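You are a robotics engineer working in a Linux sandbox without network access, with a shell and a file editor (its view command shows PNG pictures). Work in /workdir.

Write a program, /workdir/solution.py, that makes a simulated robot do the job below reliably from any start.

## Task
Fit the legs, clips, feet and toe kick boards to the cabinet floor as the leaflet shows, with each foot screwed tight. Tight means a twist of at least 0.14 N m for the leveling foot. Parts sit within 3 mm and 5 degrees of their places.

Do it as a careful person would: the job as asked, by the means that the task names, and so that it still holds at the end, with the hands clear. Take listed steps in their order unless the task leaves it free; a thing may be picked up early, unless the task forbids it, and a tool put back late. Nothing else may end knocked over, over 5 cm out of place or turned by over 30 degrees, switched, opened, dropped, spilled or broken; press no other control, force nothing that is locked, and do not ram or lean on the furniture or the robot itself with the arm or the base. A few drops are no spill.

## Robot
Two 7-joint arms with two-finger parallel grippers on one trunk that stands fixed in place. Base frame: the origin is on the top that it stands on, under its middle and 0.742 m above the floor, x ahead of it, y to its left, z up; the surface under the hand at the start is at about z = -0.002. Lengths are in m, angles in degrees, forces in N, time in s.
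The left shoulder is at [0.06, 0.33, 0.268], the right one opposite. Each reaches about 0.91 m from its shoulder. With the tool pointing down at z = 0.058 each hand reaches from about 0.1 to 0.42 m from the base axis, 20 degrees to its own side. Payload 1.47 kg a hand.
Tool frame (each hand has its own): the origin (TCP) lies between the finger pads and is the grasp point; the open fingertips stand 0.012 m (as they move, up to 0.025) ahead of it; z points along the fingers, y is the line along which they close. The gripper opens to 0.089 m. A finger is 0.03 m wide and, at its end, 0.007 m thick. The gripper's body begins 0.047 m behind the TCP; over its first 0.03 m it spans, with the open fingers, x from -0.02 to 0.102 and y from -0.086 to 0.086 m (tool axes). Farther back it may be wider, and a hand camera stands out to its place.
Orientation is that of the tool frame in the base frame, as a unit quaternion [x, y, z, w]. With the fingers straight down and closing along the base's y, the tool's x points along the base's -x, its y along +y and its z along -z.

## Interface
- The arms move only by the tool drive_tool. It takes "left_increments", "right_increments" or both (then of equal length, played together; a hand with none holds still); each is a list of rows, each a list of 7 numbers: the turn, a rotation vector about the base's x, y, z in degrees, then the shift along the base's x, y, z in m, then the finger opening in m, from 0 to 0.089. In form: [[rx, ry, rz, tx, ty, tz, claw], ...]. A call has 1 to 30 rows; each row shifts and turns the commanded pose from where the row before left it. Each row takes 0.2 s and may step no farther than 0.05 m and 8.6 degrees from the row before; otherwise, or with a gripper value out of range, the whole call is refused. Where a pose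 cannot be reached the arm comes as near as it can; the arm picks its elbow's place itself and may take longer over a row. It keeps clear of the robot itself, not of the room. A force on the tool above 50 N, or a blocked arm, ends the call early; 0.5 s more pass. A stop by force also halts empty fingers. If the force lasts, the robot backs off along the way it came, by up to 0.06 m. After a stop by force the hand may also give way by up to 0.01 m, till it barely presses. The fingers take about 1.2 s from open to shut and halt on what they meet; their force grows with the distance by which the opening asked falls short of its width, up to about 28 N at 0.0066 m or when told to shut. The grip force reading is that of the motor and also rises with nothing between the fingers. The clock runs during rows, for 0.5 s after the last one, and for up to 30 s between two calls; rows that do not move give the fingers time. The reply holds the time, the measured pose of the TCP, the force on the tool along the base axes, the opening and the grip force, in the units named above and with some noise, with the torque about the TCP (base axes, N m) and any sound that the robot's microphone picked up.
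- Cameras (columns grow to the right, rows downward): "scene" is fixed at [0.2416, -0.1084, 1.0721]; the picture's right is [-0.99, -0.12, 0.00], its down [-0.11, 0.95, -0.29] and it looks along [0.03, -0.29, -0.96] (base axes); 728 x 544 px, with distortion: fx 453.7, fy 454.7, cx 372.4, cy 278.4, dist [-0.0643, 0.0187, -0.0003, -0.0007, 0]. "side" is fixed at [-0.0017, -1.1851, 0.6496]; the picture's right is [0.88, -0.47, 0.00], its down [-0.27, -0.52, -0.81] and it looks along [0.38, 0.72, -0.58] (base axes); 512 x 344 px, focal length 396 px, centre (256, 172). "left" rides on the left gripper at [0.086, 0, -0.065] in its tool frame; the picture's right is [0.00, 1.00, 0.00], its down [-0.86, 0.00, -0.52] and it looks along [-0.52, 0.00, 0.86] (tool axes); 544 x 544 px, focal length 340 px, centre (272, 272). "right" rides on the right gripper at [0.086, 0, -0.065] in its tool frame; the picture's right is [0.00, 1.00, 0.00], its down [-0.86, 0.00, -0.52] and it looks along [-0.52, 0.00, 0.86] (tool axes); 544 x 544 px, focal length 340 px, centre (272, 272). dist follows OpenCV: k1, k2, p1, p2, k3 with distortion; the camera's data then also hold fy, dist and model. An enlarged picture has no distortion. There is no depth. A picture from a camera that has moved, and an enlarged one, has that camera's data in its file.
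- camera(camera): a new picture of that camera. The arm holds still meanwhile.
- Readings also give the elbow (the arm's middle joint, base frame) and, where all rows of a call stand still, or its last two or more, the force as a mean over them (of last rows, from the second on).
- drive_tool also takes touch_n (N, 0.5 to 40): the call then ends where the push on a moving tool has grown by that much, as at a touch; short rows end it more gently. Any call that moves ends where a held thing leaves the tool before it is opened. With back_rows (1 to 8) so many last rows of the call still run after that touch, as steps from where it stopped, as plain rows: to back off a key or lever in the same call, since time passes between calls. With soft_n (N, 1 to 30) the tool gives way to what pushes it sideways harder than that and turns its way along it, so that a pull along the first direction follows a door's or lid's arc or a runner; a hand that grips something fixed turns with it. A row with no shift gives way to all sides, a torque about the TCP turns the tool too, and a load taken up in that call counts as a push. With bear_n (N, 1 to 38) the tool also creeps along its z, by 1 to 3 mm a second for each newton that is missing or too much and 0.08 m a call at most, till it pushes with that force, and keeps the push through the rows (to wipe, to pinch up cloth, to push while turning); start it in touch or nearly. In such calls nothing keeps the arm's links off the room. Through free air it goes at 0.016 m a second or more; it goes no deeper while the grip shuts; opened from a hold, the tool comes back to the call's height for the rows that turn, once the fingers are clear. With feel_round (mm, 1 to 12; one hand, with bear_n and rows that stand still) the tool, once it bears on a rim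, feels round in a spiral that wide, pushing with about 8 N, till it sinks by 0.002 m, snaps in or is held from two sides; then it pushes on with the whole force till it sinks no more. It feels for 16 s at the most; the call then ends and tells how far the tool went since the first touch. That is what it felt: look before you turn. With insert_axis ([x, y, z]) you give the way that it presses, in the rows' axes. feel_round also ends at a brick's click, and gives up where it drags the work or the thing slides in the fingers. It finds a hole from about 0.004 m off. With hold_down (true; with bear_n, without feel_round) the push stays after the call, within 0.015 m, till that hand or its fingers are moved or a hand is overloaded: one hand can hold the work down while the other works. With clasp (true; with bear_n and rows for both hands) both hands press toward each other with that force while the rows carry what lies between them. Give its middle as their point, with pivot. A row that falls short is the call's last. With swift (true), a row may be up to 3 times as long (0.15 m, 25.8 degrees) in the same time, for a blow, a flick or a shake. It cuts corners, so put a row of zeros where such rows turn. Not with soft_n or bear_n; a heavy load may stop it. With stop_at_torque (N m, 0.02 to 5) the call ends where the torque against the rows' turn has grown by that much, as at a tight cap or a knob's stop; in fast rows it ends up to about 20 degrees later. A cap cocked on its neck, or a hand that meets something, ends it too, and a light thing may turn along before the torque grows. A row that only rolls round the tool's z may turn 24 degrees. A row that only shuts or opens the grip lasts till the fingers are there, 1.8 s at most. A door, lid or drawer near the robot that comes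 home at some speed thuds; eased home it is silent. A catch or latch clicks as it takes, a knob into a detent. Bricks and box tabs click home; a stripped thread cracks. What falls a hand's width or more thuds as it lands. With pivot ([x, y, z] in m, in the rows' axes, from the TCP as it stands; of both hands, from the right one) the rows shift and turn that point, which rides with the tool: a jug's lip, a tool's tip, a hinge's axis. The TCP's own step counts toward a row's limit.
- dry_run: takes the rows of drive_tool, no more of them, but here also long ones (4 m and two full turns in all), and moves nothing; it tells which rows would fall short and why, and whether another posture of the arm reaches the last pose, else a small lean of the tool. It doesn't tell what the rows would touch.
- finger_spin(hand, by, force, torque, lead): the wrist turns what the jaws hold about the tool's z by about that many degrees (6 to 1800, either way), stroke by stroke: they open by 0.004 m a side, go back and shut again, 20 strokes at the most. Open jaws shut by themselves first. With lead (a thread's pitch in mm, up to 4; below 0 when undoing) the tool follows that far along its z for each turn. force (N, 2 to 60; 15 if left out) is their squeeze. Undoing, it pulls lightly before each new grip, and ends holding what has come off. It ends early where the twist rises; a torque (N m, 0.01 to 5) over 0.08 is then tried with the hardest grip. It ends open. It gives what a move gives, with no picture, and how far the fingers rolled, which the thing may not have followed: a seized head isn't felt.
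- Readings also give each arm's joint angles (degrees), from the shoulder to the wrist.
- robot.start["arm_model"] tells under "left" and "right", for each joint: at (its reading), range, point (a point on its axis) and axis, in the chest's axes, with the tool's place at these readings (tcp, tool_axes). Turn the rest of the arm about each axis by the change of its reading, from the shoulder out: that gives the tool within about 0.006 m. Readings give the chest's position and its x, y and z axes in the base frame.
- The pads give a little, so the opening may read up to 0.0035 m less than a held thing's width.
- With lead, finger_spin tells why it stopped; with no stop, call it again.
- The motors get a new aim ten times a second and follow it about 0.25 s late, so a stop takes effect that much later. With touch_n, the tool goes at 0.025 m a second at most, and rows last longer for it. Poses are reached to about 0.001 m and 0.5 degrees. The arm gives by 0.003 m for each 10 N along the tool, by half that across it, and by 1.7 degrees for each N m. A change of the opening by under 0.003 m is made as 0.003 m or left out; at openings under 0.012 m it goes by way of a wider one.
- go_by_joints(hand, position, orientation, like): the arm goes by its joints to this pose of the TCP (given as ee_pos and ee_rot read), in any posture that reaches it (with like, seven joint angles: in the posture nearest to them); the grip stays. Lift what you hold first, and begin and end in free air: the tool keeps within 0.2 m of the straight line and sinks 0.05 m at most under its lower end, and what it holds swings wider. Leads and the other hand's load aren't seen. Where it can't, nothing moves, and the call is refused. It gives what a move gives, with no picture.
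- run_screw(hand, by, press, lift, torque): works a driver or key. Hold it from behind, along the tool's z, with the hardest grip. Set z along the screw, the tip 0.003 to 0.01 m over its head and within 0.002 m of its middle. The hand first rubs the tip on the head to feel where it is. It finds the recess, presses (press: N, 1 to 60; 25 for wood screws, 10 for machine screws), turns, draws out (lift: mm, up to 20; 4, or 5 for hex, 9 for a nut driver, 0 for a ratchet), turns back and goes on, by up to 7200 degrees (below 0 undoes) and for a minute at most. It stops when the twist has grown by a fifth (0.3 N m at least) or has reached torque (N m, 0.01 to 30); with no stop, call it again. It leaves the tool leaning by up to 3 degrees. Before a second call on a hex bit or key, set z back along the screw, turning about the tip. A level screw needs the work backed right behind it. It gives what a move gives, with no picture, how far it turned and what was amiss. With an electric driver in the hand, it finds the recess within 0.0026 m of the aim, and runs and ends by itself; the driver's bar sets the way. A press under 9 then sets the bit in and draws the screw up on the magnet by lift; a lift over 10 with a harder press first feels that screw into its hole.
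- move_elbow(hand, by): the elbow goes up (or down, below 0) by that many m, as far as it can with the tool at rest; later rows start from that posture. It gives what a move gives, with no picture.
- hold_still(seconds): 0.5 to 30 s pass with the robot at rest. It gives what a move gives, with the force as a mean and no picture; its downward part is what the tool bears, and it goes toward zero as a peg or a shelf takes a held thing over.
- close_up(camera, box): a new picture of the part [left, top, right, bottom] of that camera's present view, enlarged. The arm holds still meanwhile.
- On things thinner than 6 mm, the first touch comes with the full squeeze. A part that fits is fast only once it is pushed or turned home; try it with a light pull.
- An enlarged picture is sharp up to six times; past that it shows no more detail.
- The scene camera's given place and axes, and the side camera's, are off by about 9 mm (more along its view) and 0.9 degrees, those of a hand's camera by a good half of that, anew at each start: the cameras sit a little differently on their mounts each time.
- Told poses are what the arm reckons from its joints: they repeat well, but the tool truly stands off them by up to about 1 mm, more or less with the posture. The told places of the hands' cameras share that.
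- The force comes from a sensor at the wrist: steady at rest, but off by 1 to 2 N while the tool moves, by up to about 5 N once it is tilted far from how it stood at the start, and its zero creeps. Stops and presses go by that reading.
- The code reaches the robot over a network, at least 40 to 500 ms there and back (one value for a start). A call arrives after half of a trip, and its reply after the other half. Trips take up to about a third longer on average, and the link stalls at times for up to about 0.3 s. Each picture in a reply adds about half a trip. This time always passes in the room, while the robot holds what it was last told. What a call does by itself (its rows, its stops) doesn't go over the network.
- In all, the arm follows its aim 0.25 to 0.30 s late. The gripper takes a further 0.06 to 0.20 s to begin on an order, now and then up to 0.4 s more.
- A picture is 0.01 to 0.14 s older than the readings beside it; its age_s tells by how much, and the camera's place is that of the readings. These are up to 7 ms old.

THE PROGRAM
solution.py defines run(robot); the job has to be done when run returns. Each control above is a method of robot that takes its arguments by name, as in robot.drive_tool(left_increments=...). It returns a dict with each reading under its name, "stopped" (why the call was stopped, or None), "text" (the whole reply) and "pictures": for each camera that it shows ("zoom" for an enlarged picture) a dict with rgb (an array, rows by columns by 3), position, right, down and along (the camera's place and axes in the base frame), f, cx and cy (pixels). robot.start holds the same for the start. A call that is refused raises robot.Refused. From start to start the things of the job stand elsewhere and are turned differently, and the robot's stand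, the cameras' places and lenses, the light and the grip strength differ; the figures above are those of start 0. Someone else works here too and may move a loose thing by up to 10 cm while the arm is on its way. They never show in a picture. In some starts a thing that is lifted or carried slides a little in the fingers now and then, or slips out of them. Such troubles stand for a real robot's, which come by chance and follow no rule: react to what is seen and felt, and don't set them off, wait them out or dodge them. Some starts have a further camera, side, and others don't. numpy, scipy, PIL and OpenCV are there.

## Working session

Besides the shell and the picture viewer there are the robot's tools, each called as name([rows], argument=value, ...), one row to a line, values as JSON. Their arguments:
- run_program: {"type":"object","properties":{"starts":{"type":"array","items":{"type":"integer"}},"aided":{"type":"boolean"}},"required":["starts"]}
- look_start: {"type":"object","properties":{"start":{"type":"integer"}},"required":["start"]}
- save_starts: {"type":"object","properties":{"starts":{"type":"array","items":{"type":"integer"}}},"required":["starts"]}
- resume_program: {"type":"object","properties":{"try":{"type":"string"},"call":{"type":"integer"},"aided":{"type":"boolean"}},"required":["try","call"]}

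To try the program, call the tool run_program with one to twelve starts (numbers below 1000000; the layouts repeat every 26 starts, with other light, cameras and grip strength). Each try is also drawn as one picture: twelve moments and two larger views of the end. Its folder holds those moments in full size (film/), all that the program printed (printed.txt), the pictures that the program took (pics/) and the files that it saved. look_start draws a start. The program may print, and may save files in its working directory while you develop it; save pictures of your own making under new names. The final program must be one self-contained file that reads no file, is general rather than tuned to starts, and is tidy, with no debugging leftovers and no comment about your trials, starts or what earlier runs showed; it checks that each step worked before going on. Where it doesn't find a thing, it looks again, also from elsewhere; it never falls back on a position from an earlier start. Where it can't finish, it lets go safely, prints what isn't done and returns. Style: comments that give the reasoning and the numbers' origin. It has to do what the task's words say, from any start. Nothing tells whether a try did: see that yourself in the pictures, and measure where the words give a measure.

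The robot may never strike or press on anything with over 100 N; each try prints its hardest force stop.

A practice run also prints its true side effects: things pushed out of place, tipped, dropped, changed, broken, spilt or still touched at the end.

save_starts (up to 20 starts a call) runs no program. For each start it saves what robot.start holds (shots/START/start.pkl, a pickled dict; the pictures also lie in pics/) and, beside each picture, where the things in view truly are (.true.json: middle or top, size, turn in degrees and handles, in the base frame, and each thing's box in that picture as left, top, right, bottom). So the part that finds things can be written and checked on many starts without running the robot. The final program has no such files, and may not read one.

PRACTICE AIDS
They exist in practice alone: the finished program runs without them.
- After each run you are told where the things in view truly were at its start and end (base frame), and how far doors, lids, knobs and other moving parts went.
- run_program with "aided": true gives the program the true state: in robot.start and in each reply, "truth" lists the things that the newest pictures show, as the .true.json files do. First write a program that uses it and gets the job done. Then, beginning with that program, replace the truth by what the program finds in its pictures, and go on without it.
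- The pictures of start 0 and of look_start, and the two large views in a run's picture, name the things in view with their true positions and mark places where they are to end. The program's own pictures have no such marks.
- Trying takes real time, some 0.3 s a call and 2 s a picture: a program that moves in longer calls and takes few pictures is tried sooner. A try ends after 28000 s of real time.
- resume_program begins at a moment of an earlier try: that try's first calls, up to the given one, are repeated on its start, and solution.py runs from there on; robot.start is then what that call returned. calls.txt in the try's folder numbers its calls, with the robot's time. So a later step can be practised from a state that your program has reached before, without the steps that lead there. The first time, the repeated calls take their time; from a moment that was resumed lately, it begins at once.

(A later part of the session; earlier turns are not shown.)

```bash
cd /workdir && ls && wc -l src/*
```

```text
dev
pics
runs
shots
solution.py
src
start0
v
   27 src/00_head.py
  111 src/10_geometry.py
  157 src/20_arm.py
  202 src/30_parts.py
  294 src/40_vision.py
  189 src/45_scene.py
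  215 src/50_motion.py
  152 src/60_looking.py
  251 src/70_grips.py
  258 src/80_fitting.py
   97 src/90_job.py
 1953 total
```

```bash
cd /workdir && cat src/00_head* src/10_geometry* src/20_arm* src/30_parts*
```

```text
"""Fits legs, clips, feet and toe kick boards to the cabinet floor.

Lengths are in mm and angles in degrees; only the calls to the robot are in metres.
A pose is a 4 x 4 matrix.
"""
import contextlib
import functools
import itertools
from collections import namedtuple
from operator import itemgetter

import cv2
import numpy as np
from numpy.linalg import det, inv, norm
from scipy.ndimage import distance_transform_edt
from scipy.sparse.csgraph import dijkstra
from scipy.spatial.transform import Rotation

first = itemgetter(0)


class Setback(Exception):
    """A step did not work; the message says what was seen or felt."""


class Refusal(Setback):
    """A move could not be made, and no harm was done."""
# ---------------------------------------------------------------- geometry

def shift(x=0.0, y=0.0, z=0.0):
    pose = np.eye(4)
    pose[:3, 3] = x, y, z
    return pose


def turn(axis, degrees):
    """A turn about 'x', 'y' or 'z'; an array of angles gives a stack of poses."""
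    angle = np.radians(degrees)
    i, j = {'x': (1, 2), 'y': (2, 0), 'z': (0, 1)}[axis]
    pose = np.zeros(np.shape(angle) + (4, 4)) + np.eye(4)
    pose[..., i, i] = pose[..., j, j] = np.cos(angle)
    pose[..., j, i] = np.sin(angle)
    pose[..., i, j] = -np.sin(angle)
    return pose


def down(yaw, lean=0.0):
    """The tool pointing down with its camera toward `yaw`, then leant about its closing axis."""
    return turn('z', yaw) @ turn('x', 180) @ turn('y', lean)


def apply(pose, points):
    return points @ np.swapaxes(pose[..., :3, :3], -1, -2) + pose[..., None, :3, 3]


def moved(pose, step):
    """The pose after a step: a shift, then a rotation vector about its origin, in base axes."""
    after = pose.copy()
    after[:3, 3] += step[:3]
    after[:3, :3] = Rotation.from_rotvec(step[3:], degrees=True).as_matrix() @ pose[:3, :3]
    return after


def step_to(start, end):
    """The step that `moved` needs to get from one pose to another."""
    rotation = Rotation.from_matrix(end[:3, :3] @ start[:3, :3].T)
    return np.concatenate([end[:3, 3] - start[:3, 3], rotation.as_rotvec(degrees=True)])


def apart(a, b):
    return norm(a[:3, 3] - b[:3, 3])


def heading(pose):
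    return np.degrees(np.arctan2(pose[1, 0], pose[0, 0]))


def unit(vectors):
    return vectors / (norm(vectors, axis=-1, keepdims=True) + 1e-9)


class Block(namedtuple('Block', 'pose half round')):
    """A box with these half sizes or, if round, the cylinder along z that fills it."""

    def at(self, pose):
        return Block(pose @ self.pose, self.half, self.round)

    def local(self, points):
        return (points - self.pose[:3, 3]) @ self.pose[:3, :3]

    def distance(self, points):
        """Signed distance of the points from the surface."""
        local = self.local(points)
        out = np.abs(local) - self.half
        if self.round:
            out[..., 1] = norm(local[..., :2], axis=-1) - self.half[0]
            out = out[..., 1:]
        return norm(np.maximum(out, 0), axis=-1) + np.minimum(out.max(-1), 0)

    def hides(self, points, eye, swell):
        """Which points the block, grown by `swell`, hides from the eye."""
        start = self.local(points)
        ray = self.local(eye) - start + 1e-9
        half = np.maximum(self.half + swell, 0.01)
        enter = (-np.sign(ray) * half - start) / ray
        leave = (np.sign(ray) * half - start) / ray
        if self.round:
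            square = (ray[:, :2] ** 2).sum(1)
            nearest = -(start * ray)[:, :2].sum(1) / square
            inside = nearest ** 2 - ((start[:, :2] ** 2).sum(1) - half[0] ** 2) / square
            chord = np.sqrt(np.maximum(inside, 0))
            enter[:, 0], leave[:, 0] = nearest - chord, nearest + chord
        return np.maximum(enter.max(1), 0) < np.minimum(leave.min(1), 1)


def box(length, width, low, high, x=0.0, y=0.0):
    return Block(shift(x, y, (low + high) / 2), np.array([length, width, high - low]) / 2, False)


def cylinder(diameter, low, high, x=0.0, y=0.0):
    return box(diameter, diameter, low, high, x, y)._replace(round=True)


FAR = 60.0  # A clearance above this makes no difference to any choice.


def clearance(centres, radii, blocks):
    """For each set of balls (sets x balls x 3), its least distance from the blocks, up to FAR."""
    least = np.full(centres.shape[:2], FAR)
    low = centres.min(0) - radii[:, None] - FAR
    high = centres.max(0) + radii[:, None] + FAR
    for block in blocks:
        middle, span = block.pose[:3, 3], np.abs(block.pose[:3, :3]) @ block.half
        near = ((low < middle + span) & (high > middle - span)).all(1)
        if near.any():
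            gaps = block.distance(centres[:, near]) - radii[near]
            least[:, near] = np.minimum(least[:, near], gaps)
    return least.min(1)
# ---------------------------------------------------------------- the robot's build

# From each joint to the next, the last to the TCP; the joints turn about z and y by turns.
# These and the ranges (less a few degrees) are those of robot.start["arm_model"]. Joint 6 stays
# above zero, though: at -12 the wrist is singular, and the robot carries nothing through there.
LINKS = np.array([[0, 0, 0], [0, 0, 0], [0, 0, 293], [52.5, 0, 0], [-77.5, 0, 342.5],
                  [0, 0, 0], [-76, 0, 247]])
LOWEST = np.array([-172, -112, -172, 0, -172, 2, -172])
HIGHEST = np.array([172, 114, 172, 181, 172, 174, 172])
WIDEST = 89.0


def rod(start, end, radius):
    """Balls (x, y, z, radius) that fill a rod with round ends."""
    count = int(norm(np.subtract(end, start)) / radius + 1.99)
    return np.c_[np.linspace(start, end, count), np.full(count, radius)]


# The shell round each joint's frame, sized from pictures of the arms.
SHELLS = [np.vstack(rods) for rods in (
    [rod((0, 0, -230), (0, 0, 0), 51)],
    [rod((0, 35, 0), (0, 70, 0), 48), rod((0, 70, 37), (0, 70, 110), 48),
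     rod((0, 35, 140), (0, 0, 160), 48)],
    [rod((0, 0, -95), (0, 0, -55), 46), rod((26, 0, -27), (52, 0, 0), 46)],
    [rod((0, -70, 0), (-77, -68, 60), 45), rod((-77, -33, 75), (-77, 0, 90), 44),
     rod((-77, 0, 125), (-77, 0, 190), 44)],
    [rod((0, -35, -140), (0, -70, -110), 32), rod((0, -72, -85), (0, -75, -30), 32),
     rod((0, -60, 0), (0, 20, 0), 43)],
    [rod((-38, 0, 0), (-76, 0, -10), 41), rod((-76, 0, 20), (-76, 0, 110), 41)])]


def fingertip(opening):
    """How far the fingertips stand ahead of the TCP: they swing on 54.7 mm links."""
    return np.sqrt(54.7 ** 2 - (opening / 2 - 9.5) ** 2) - 30


def hand_balls(opening):
    """The gripper as balls in the tool frame, sized from the task's text and from pictures."""
    half, tip = opening / 2, fingertip(opening)
    swing = np.arcsin((half - 9.5) / 54.7) + np.radians(22)
    knuckle = np.array([0, np.sin(swing), np.cos(swing)])
    finger = [rod((-11.5, half + 3.5, tip - 3.5), (11.5, half + 3.5, tip - 3.5), 4)]
    finger += [rod((-9, half + 6.5, tip - back), (9, half + 6.5, tip - back), 7)
               for back in (14, 24, 34)]
    finger += [rod((-6, half + 11, tip - 48), (6, half + 11, tip - 48), 9),
               rod((0, half + 21, tip - 58), (0, 35, -94) + 50 * knuckle, 10),
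               rod((0, 35, -94) + 38 * knuckle, (0, 35, -94) + 26 * knuckle, 10)]
    body = [rod((x, -38, -62), (x, 38, -62), 16) for x in (-9, 9)]
    body += [rod((0, -24, -85), (0, 24, -85), 30), rod((0, -20, -120), (0, 20, -120), 32),
             rod((-36, 0, -92), (-36, 0, -106), 22), rod((0, -44, -162), (0, 44, -162), 14),
             rod((39, 0, -121), (78, 0, -93), 9), [[95, 0, -81, 24]]]
    return np.vstack([np.vstack(finger), np.vstack(finger) * [1, -1, 1, 1], *body])


def ball_gap(a, a_radii, b, b_radii):
    """The least gap between two sets of balls, for each of several postures."""
    squares = ((a ** 2).sum(2)[:, :, None] + (b ** 2).sum(2)[:, None]
               - 2 * a @ b.transpose(0, 2, 1))
    return (np.sqrt(np.abs(squares)) - a_radii[:, None] - b_radii).min((1, 2))


class Arm:
    """One arm: its kinematics, and what it was last told."""

    def __init__(self, name, side):
        self.name, self.side = name, side
        self.shoulder = np.array([60, 330 * side, 268.0])
        # Both arms are built alike, but the left one reads its roll joints the other way round.
        self.signs = np.array([-side, 1, -side, 1, -side, 1, -side])
        self.parked = np.array([95.0 * side, -20, 0, 115, 0, 85, 0])  # High up, out to its side.
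        self.opening = WIDEST
        self.held = self.grip = self.origin = None  # What it holds, how, and where that lay.
        self.refused = []  # Postures to which the robot found no way.

    def read(self, reply):
        def reading(key):
            return np.array(reply[f'{self.name}_{key}'], float)
        self.tool = shift(*1000 * reading('ee_pos'))
        self.tool[:3, :3] = Rotation.from_quat(reading('ee_rot')).as_matrix()
        self.joints = reading('joint angles') * self.signs
        self.force, self.torque = reading('force'), reading('torque')
        self.width = 1000 * float(reading('gripper_width'))

    def frames(self, postures):
        """Postures x 7 poses, one for each joint; the last is the tool's."""
        postures = np.atleast_2d(postures) + [0, 0, 0, 0, 0, 0, 180]
        chain = [shift(*self.shoulder)]
        for j, link in enumerate(LINKS):
            chain.append(chain[-1] @ shift(*link) @ turn('zy'[j % 2], postures[:, j]))
        return np.stack(chain[1:], 1)

    def shells(self, frames, joints=range(6)):
        """Centres and radii of the balls round these joints."""
        centres = [apply(frames[:, j], SHELLS[j][:, :3]) for j in joints]
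        return np.concatenate(centres, 1), np.concatenate([SHELLS[j][:, 3] for j in joints])

    def load(self):
        """The hand and what it holds, as balls in the tool frame."""
        balls = hand_balls(self.width)
        if self.held:
            return np.vstack([balls, self.held.kind.balls(inv(self.grip.tool))])
        return balls

    def balls(self):
        """The whole arm where it stands, as balls."""
        centres, radii = self.shells(self.frames(self.joints))
        hand = hand_balls(self.width)
        return np.vstack([np.c_[centres[0], radii],
                          np.c_[apply(self.tool, hand[:, :3]), hand[:, 3]]])

    def postures(self, tool):
        """All postures that reach a pose. With the last joint set, the rest is closed form."""
        q7 = np.arange(-168, 169, 4.0)
        wrist = tool @ turn('z', -q7 - 180) @ shift(*-LINKS[6])
        reach = wrist[:, :3, 3] - self.shoulder
        upper, lower = LINKS[2] + LINKS[3], LINKS[4]
        with np.errstate(invalid='ignore'):
            bend = np.arccos(((reach ** 2).sum(1) - upper @ upper - lower @ lower)
                             / (2 * norm(upper) * norm(lower)))
            q4 = np.degrees(bend + np.arccos(unit(upper) @ unit(lower)))
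            # The line from shoulder to wrist is known in the forearm's frame and in the wrist's;
            # joints 5 and 6 have to turn the one into the other.
            a = turn('y', -q4)[:, :3, :3] @ upper + lower
            b = np.einsum('nji,nj->ni', wrist[:, :3, :3], reach)
            spread = np.arccos(a[:, 2] / np.hypot(b[:, 0], b[:, 2]))
        found = []
        for flip, over in itertools.product((1, -1), repeat=2):
            q6 = np.degrees(flip * spread - np.arctan2(b[:, 0], b[:, 2]))
            c = np.einsum('nij,nj->ni', turn('y', q6)[:, :3, :3], b)
            q5 = np.degrees(np.arctan2(a[:, 1], a[:, 0]) - np.arctan2(c[:, 1], c[:, 0]))
            rest = wrist @ turn('y', -q6) @ turn('z', -q5) @ turn('y', -q4)
            three = np.degrees([np.arctan2(over * rest[:, 1, 2], over * rest[:, 0, 2]),
                                over * np.arccos(np.clip(rest[:, 2, 2], -1, 1)),
                                np.arctan2(over * rest[:, 2, 1], -over * rest[:, 2, 0])])
            found.append(np.stack([*three, q4, q5, q6, q7], 1))
        found = (np.vstack(found) + 180) % 360 - 180
        return found[((found > LOWEST + 1) & (found < HIGHEST - 1)).all(1)]

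    def follow(self, posture, end):
        """The postures on a straight tool move, which drive_tool makes with the least joint
        motion; None where the arm would lose its way (stretched out, or a joint at its stop)."""
        frames = self.frames(posture)[0]
        start = frames[6]
        step = step_to(start, end)
        count = int(max(norm(step[:3]) / 15, norm(step[3:]) / 10)) + 1
        path = [posture]
        for share in [*np.arange(1, count + 1) / count, 1]:
            axes = np.array([frames[j, :3, 2 - j % 2] for j in range(7)])
            levers = (frames[6, :3, 3] - frames[:, :3, 3]) / 1000
            jacobian = np.c_[np.cross(axes, levers), axes].T
            miss = step_to(frames[6], moved(start, share * step))
            change = np.linalg.pinv(jacobian) @ np.r_[np.degrees(miss[:3] / 1000), miss[3:]]
            path.append(path[-1] + change)
            if np.abs(change).max() > 20 or (np.clip(path[-1], LOWEST, HIGHEST) != path[-1]).any():
                return None
            frames = self.frames(path[-1])[0]
# ---------------------------------------------------------------- the things of the job

def edges_of(block, rounding=0.0, hollow=False):
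    """Points on a block's edges: each with the normals of the two faces that meet there, the
    radius by which the edge is rounded, and whether it shows other than as an outline.
    Of a hollow, only the rim round its mouth is given."""
    x, y, z = np.eye(3)
    core = block.half - rounding
    rows = []
    if block.round:
        around = turn('z', np.linspace(0, 360, int(10 + block.half[0]), False))[:, :3, 0]
        for out, up in itertools.product(around, (z,) if hollow else (z, -z)):
            rows.append([*(out + up) * core, *(-out if hollow else out), *up, rounding, 1])
        if not hollow:
            for a, b, height in itertools.product((x, -x), (y, -y), (-0.6, -0.2, 0.2, 0.6)):
                rows.append([*z * core * height, *a, *b, block.half[0], 0])
    else:
        for a, b in itertools.combinations((x, -x, y, -y, -z, z), 2):
            along = np.cross(a, b) * core
            if along.any() and (b is z or not hollow):
                count = int(1.7 * norm(along) ** 0.5)
                for share in (2 * np.arange(count) + 1) / count - 1:
                    rows.append([*(a + b) * core + 0.93 * share * along,
                                 *(-a if hollow else a), *b, rounding, 1])
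    rows = np.array(rows)
    rotation = block.pose[:3, :3].T
    return np.c_[apply(block.pose, rows[:, :3]), rows[:, 3:6] @ rotation,
                 rows[:, 6:9] @ rotation, rows[:, 9:]]


def square_ring(outer, inner, low, high):
    wall = box((outer - inner) / 2, outer, low, high, (outer + inner) / 4)
    return [wall.at(turn('z', angle)) for angle in (0, 90, 180, 270)]


class Kind:
    """The shape and looks of one kind of thing.

    marks: points on its top, by colour.  rests: the ways it can lie, as turns from upright.
    spins: how many turns about its z leave it alike.  twins: moves that leave it nearly alike.
    """

    def __init__(self, name, count, colour, blocks, edges, holes=(), marks=None, rests=(),
                 spins=1, twins=()):
        self.name, self.count, self.colour, self.blocks = name, count, colour, blocks
        self.spins, self.twins = spins, twins
        edges = np.vstack(edges)
        # Where one block carries on another's face there is no edge to be seen.
        beside = edges[:, :3] + (edges[:, 9:10] + 0.6) * edges[:, 3:6] - 0.3 * edges[:, 6:9]
        self.edges = np.vstack([edges[self.distance(beside) > 0],
                                *[edges_of(hole, hollow=True) for hole in holes]])
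        self.skin = np.vstack([edges_of(block)[:, :3] for block in blocks])
        low, high = self.skin.min(0), self.skin.max(0)
        self.middle, self.size = (low + high) / 2, (high - low).max()
        self.rests = [self.resting(rest) for rest in (np.eye(4), *rests)]
        self.layings = [self.resting(rest) for rest in (np.eye(4), *rests) if not rest[2, 3]]
        self.grain = max(3.0, self.size / 55)  # The step of the coarse search.
        # Random points, brought to the surface along the slope of the distance.
        points = np.random.default_rng(0).uniform(low - 2, high + 2, (9000, 3))
        for hole in holes:
            points = points[(hole.distance(points) > 2) | (not hole.round)]
        points = points[np.abs(self.distance(points) - 1) < 1][:400]
        depth = self.distance(points)[:, None]
        normals = unit(self.distance(points[:, None] + 0.01 * np.eye(3)) - depth)
        self.marks = {colour: (points - depth * normals, normals)}
        for key, at in (marks or {}).items():
            self.marks[key] = np.array(at, float), np.tile([0, 0, 1], (len(at), 1))

    def distance(self, points):
        return np.min([block.distance(points) for block in self.blocks], 0)

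    def resting(self, rotation):
        """Its pose when turned like this on a table, with its middle over the origin."""
        x, y, _ = rotation[:3, :3] @ self.middle
        return shift(-x, -y, -(self.skin @ rotation[2, :3]).min()) @ rotation

    def outline(self, pose, eye):
        """The edge points that show from the eye, and the way out across each edge."""
        eye = apply(inv(pose), eye)[0]
        centres, a, b, radii, creases = np.split(self.edges, [3, 6, 9, 10], 1)
        sight = unit(eye - centres)
        faces = sum((normal * sight).sum(1, keepdims=True) > 0 for normal in (a, b))
        across = unit(np.cross(np.cross(a, b), sight))
        across *= np.sign((across * (a + b)).sum(1, keepdims=True) + 1e-9)
        out = np.where(faces == 1, across, unit(a + b))
        points = centres + radii * out
        hidden = self.hides(np.vstack([points + out, centres + (radii + 0.7) * (a + b) * creases]),
                            eye).reshape(2, -1).all(0)
        shows = ((faces == 1) | (faces * creases == 2))[:, 0] & ~hidden
        return apply(pose, points[shows]), across[shows] @ pose[:3, :3].T

    def tops(self, colour, pose, eye):
        """The marks that face up and show from the eye. Side faces mirror the green mat."""
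        points, normals = self.marks[colour]
        points = (points + 0.5 * normals)[normals @ pose[2, :3] > 0.4]
        return apply(pose, points[~self.hides(points, apply(inv(pose), eye)[0])])

    def hides(self, points, eye):
        return np.any([block.hides(points, eye, 0.2) for block in self.blocks], 0)

    def balls(self, pose):
        return np.c_[apply(pose, self.skin[::2]), np.zeros(len(self.skin[::2]))]


# All sizes were measured in close-ups of the parts. Each kind's frame is under its middle when
# it stands upright; the clip's is under the middle of its square.
SOCKETS = [shift(x, y, 21) for x in (-90, 90) for y in (-52.3, 52.3)]
EYE = 33.0  # From the middle of a clip's square to its eye, along x.
PIN = 16.0  # From a board's mid-plane to its pins, along y.


def make_floor():
    panel, plate, socket = box(260, 230, 0, 18), box(68, 50, -3, 0), box(42, 42, 0, 18)
    screws = [cylinder(7, 0, 1, x).at(place) for place in SOCKETS for x in (-28, 28)]
    blocks = [panel, *[block.at(place) for place in SOCKETS for block in (plate, socket)]]
    marks = {'wood': list(itertools.product((-120, -30, 30, 120), (-105, 0, 105), [18])),
             'black': [place[:3, 3] + [x, y, 9] for place in SOCKETS
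                       for x in (-12, 12) for y in (-12, 12)]}
    return Kind('cabinet floor', 1, 'wood', blocks, [edges_of(block) for block in blocks], screws,
                marks, spins=2)


def make_leg():
    bar = box(30, 30, 0, 85)
    return Kind('leg', 4, 'grey', [bar], [edges_of(bar, 1.5)],
                holes=[cylinder(19.5, 84, 85), cylinder(16.5, 60, 84.6)],
                rests=[turn('y', 90)], spins=4)


def make_clip():
    neck, eye = box(8, 10, 0, 14, 23), cylinder(15.6, 0, 14, EYE)
    edges = [edges_of(block) for block in (box(40.2, 40.2, 0, 14), neck, eye)]
    flip = shift(z=14) @ turn('x', 180)
    holes = [hole.at(side) for side in (np.eye(4), flip)
             for hole in (box(31.2, 31.2, 0, 14), cylinder(8.2, 0, 13.6, EYE))]
    return Kind('clip', 4, 'white', [*square_ring(40.2, 31.2, 0, 14), neck, eye], edges, holes,
                rests=[turn('y', -90), turn('x', 90), turn('x', -90)])


def make_foot():
    head, stem, tip = cylinder(43.8, 22.5, 35), cylinder(14.6, 3, 22.5), cylinder(9, 0, 3)
    # It can also lie on rim and tip, stand on its rim like a wheel, or lie on its head.
    return Kind('foot', 4, 'black', [head, stem, tip], [edges_of(head, 1), edges_of(stem, 1)],
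                rests=[shift(z=5), turn('y', 51), turn('y', 90), turn('y', 180)], spins=24)


def make_board():
    plank = box(260, 12, 0, 90)
    brackets = [box(10, 14.5, 38, 42, x, 13.25) for x in (-90, 90)]
    pins = [cylinder(6, 21, 38, x, PIN) for x in (-90, 90)]
    return Kind('board', 2, 'black', [plank, *brackets, *pins],
                [edges_of(block) for block in (plank, *brackets)],
                rests=[shift(z=5), turn('x', 90)], twins=[shift(12), shift(-12), turn('z', 180)])


def make_holder():
    bar = box(44, 260, 0, 26)
    holes = [cylinder(18, 5, 26, 0, y) for y in (-108, -36, 36, 108)]
    return Kind('foot holder', 1, 'wood', [bar], [edges_of(bar)], holes, spins=2,
                twins=[shift(y=72), shift(y=-72)])


def make_stand():
    rails = [box(150, 15, 0, 17, 0, y) for y in (-14.5, 14.5)]
    return Kind('board stand', 2, 'wood', rails, [edges_of(rail) for rail in rails], spins=2)


def make_leaflet():
    base = box(420, 193, 0, 3)
    sheet = box(420, 3, 0, 302).at(shift(y=-95, z=1) @ turn('x', -29))
    ribs = [box(4, 96 - y, 0, 1.6 * (y + 96), x, (96 + y) / 2)
            for x in (-140, 140) for y in (-50, 0, 30)]
    return Kind('leaflet', 4, 'white', [base, sheet, *ribs], [edges_of(base), edges_of(sheet)],
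                twins=[turn('z', 180), shift(25), shift(-25)])


FLOOR, LEG, CLIP, FOOT, BOARD = make_floor(), make_leg(), make_clip(), make_foot(), make_board()
HOLDER, STAND, LEAFLET = make_holder(), make_stand(), make_leaflet()

# Where the leaflet puts each part, in the cabinet floor's frame and in the leaflet's order: the
# clips lie on the sockets with their eyes to the long edges, and the boards' pins drop into these.
SEATS = {LEG: SOCKETS,
         CLIP: [place @ shift(z=18) @ turn('z', 90 * np.sign(place[1, 3])) for place in SOCKETS],
         FOOT: [place @ shift(z=65) for place in SOCKETS],
         BOARD: [turn('z', side) @ shift(0, -52.3 - EYE - PIN, 18) for side in (0, 180)]}
# How far above its seat each part meets the mouth of socket, leg or eye.
ENTRY = {LEG: 18, CLIP: 67, FOOT: 20, BOARD: 14}


class Thing:
    def __init__(self, kind, pose):
        self.kind, self.pose = kind, pose
        self.seat = None  # Once it is set in: its place in the cabinet floor's frame.
        self.home = False  # Whether it was felt to be right down, or tight.
        self.missed = False  # Whether a look from above has failed to show it.
        self.tries = []  # The arms and grips that were used on it, so that others get a turn.

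    def blocks(self):
        return [block.at(self.pose) for block in self.kind.blocks]

    def middle(self):
        return apply(self.pose, self.kind.middle)[0]
```

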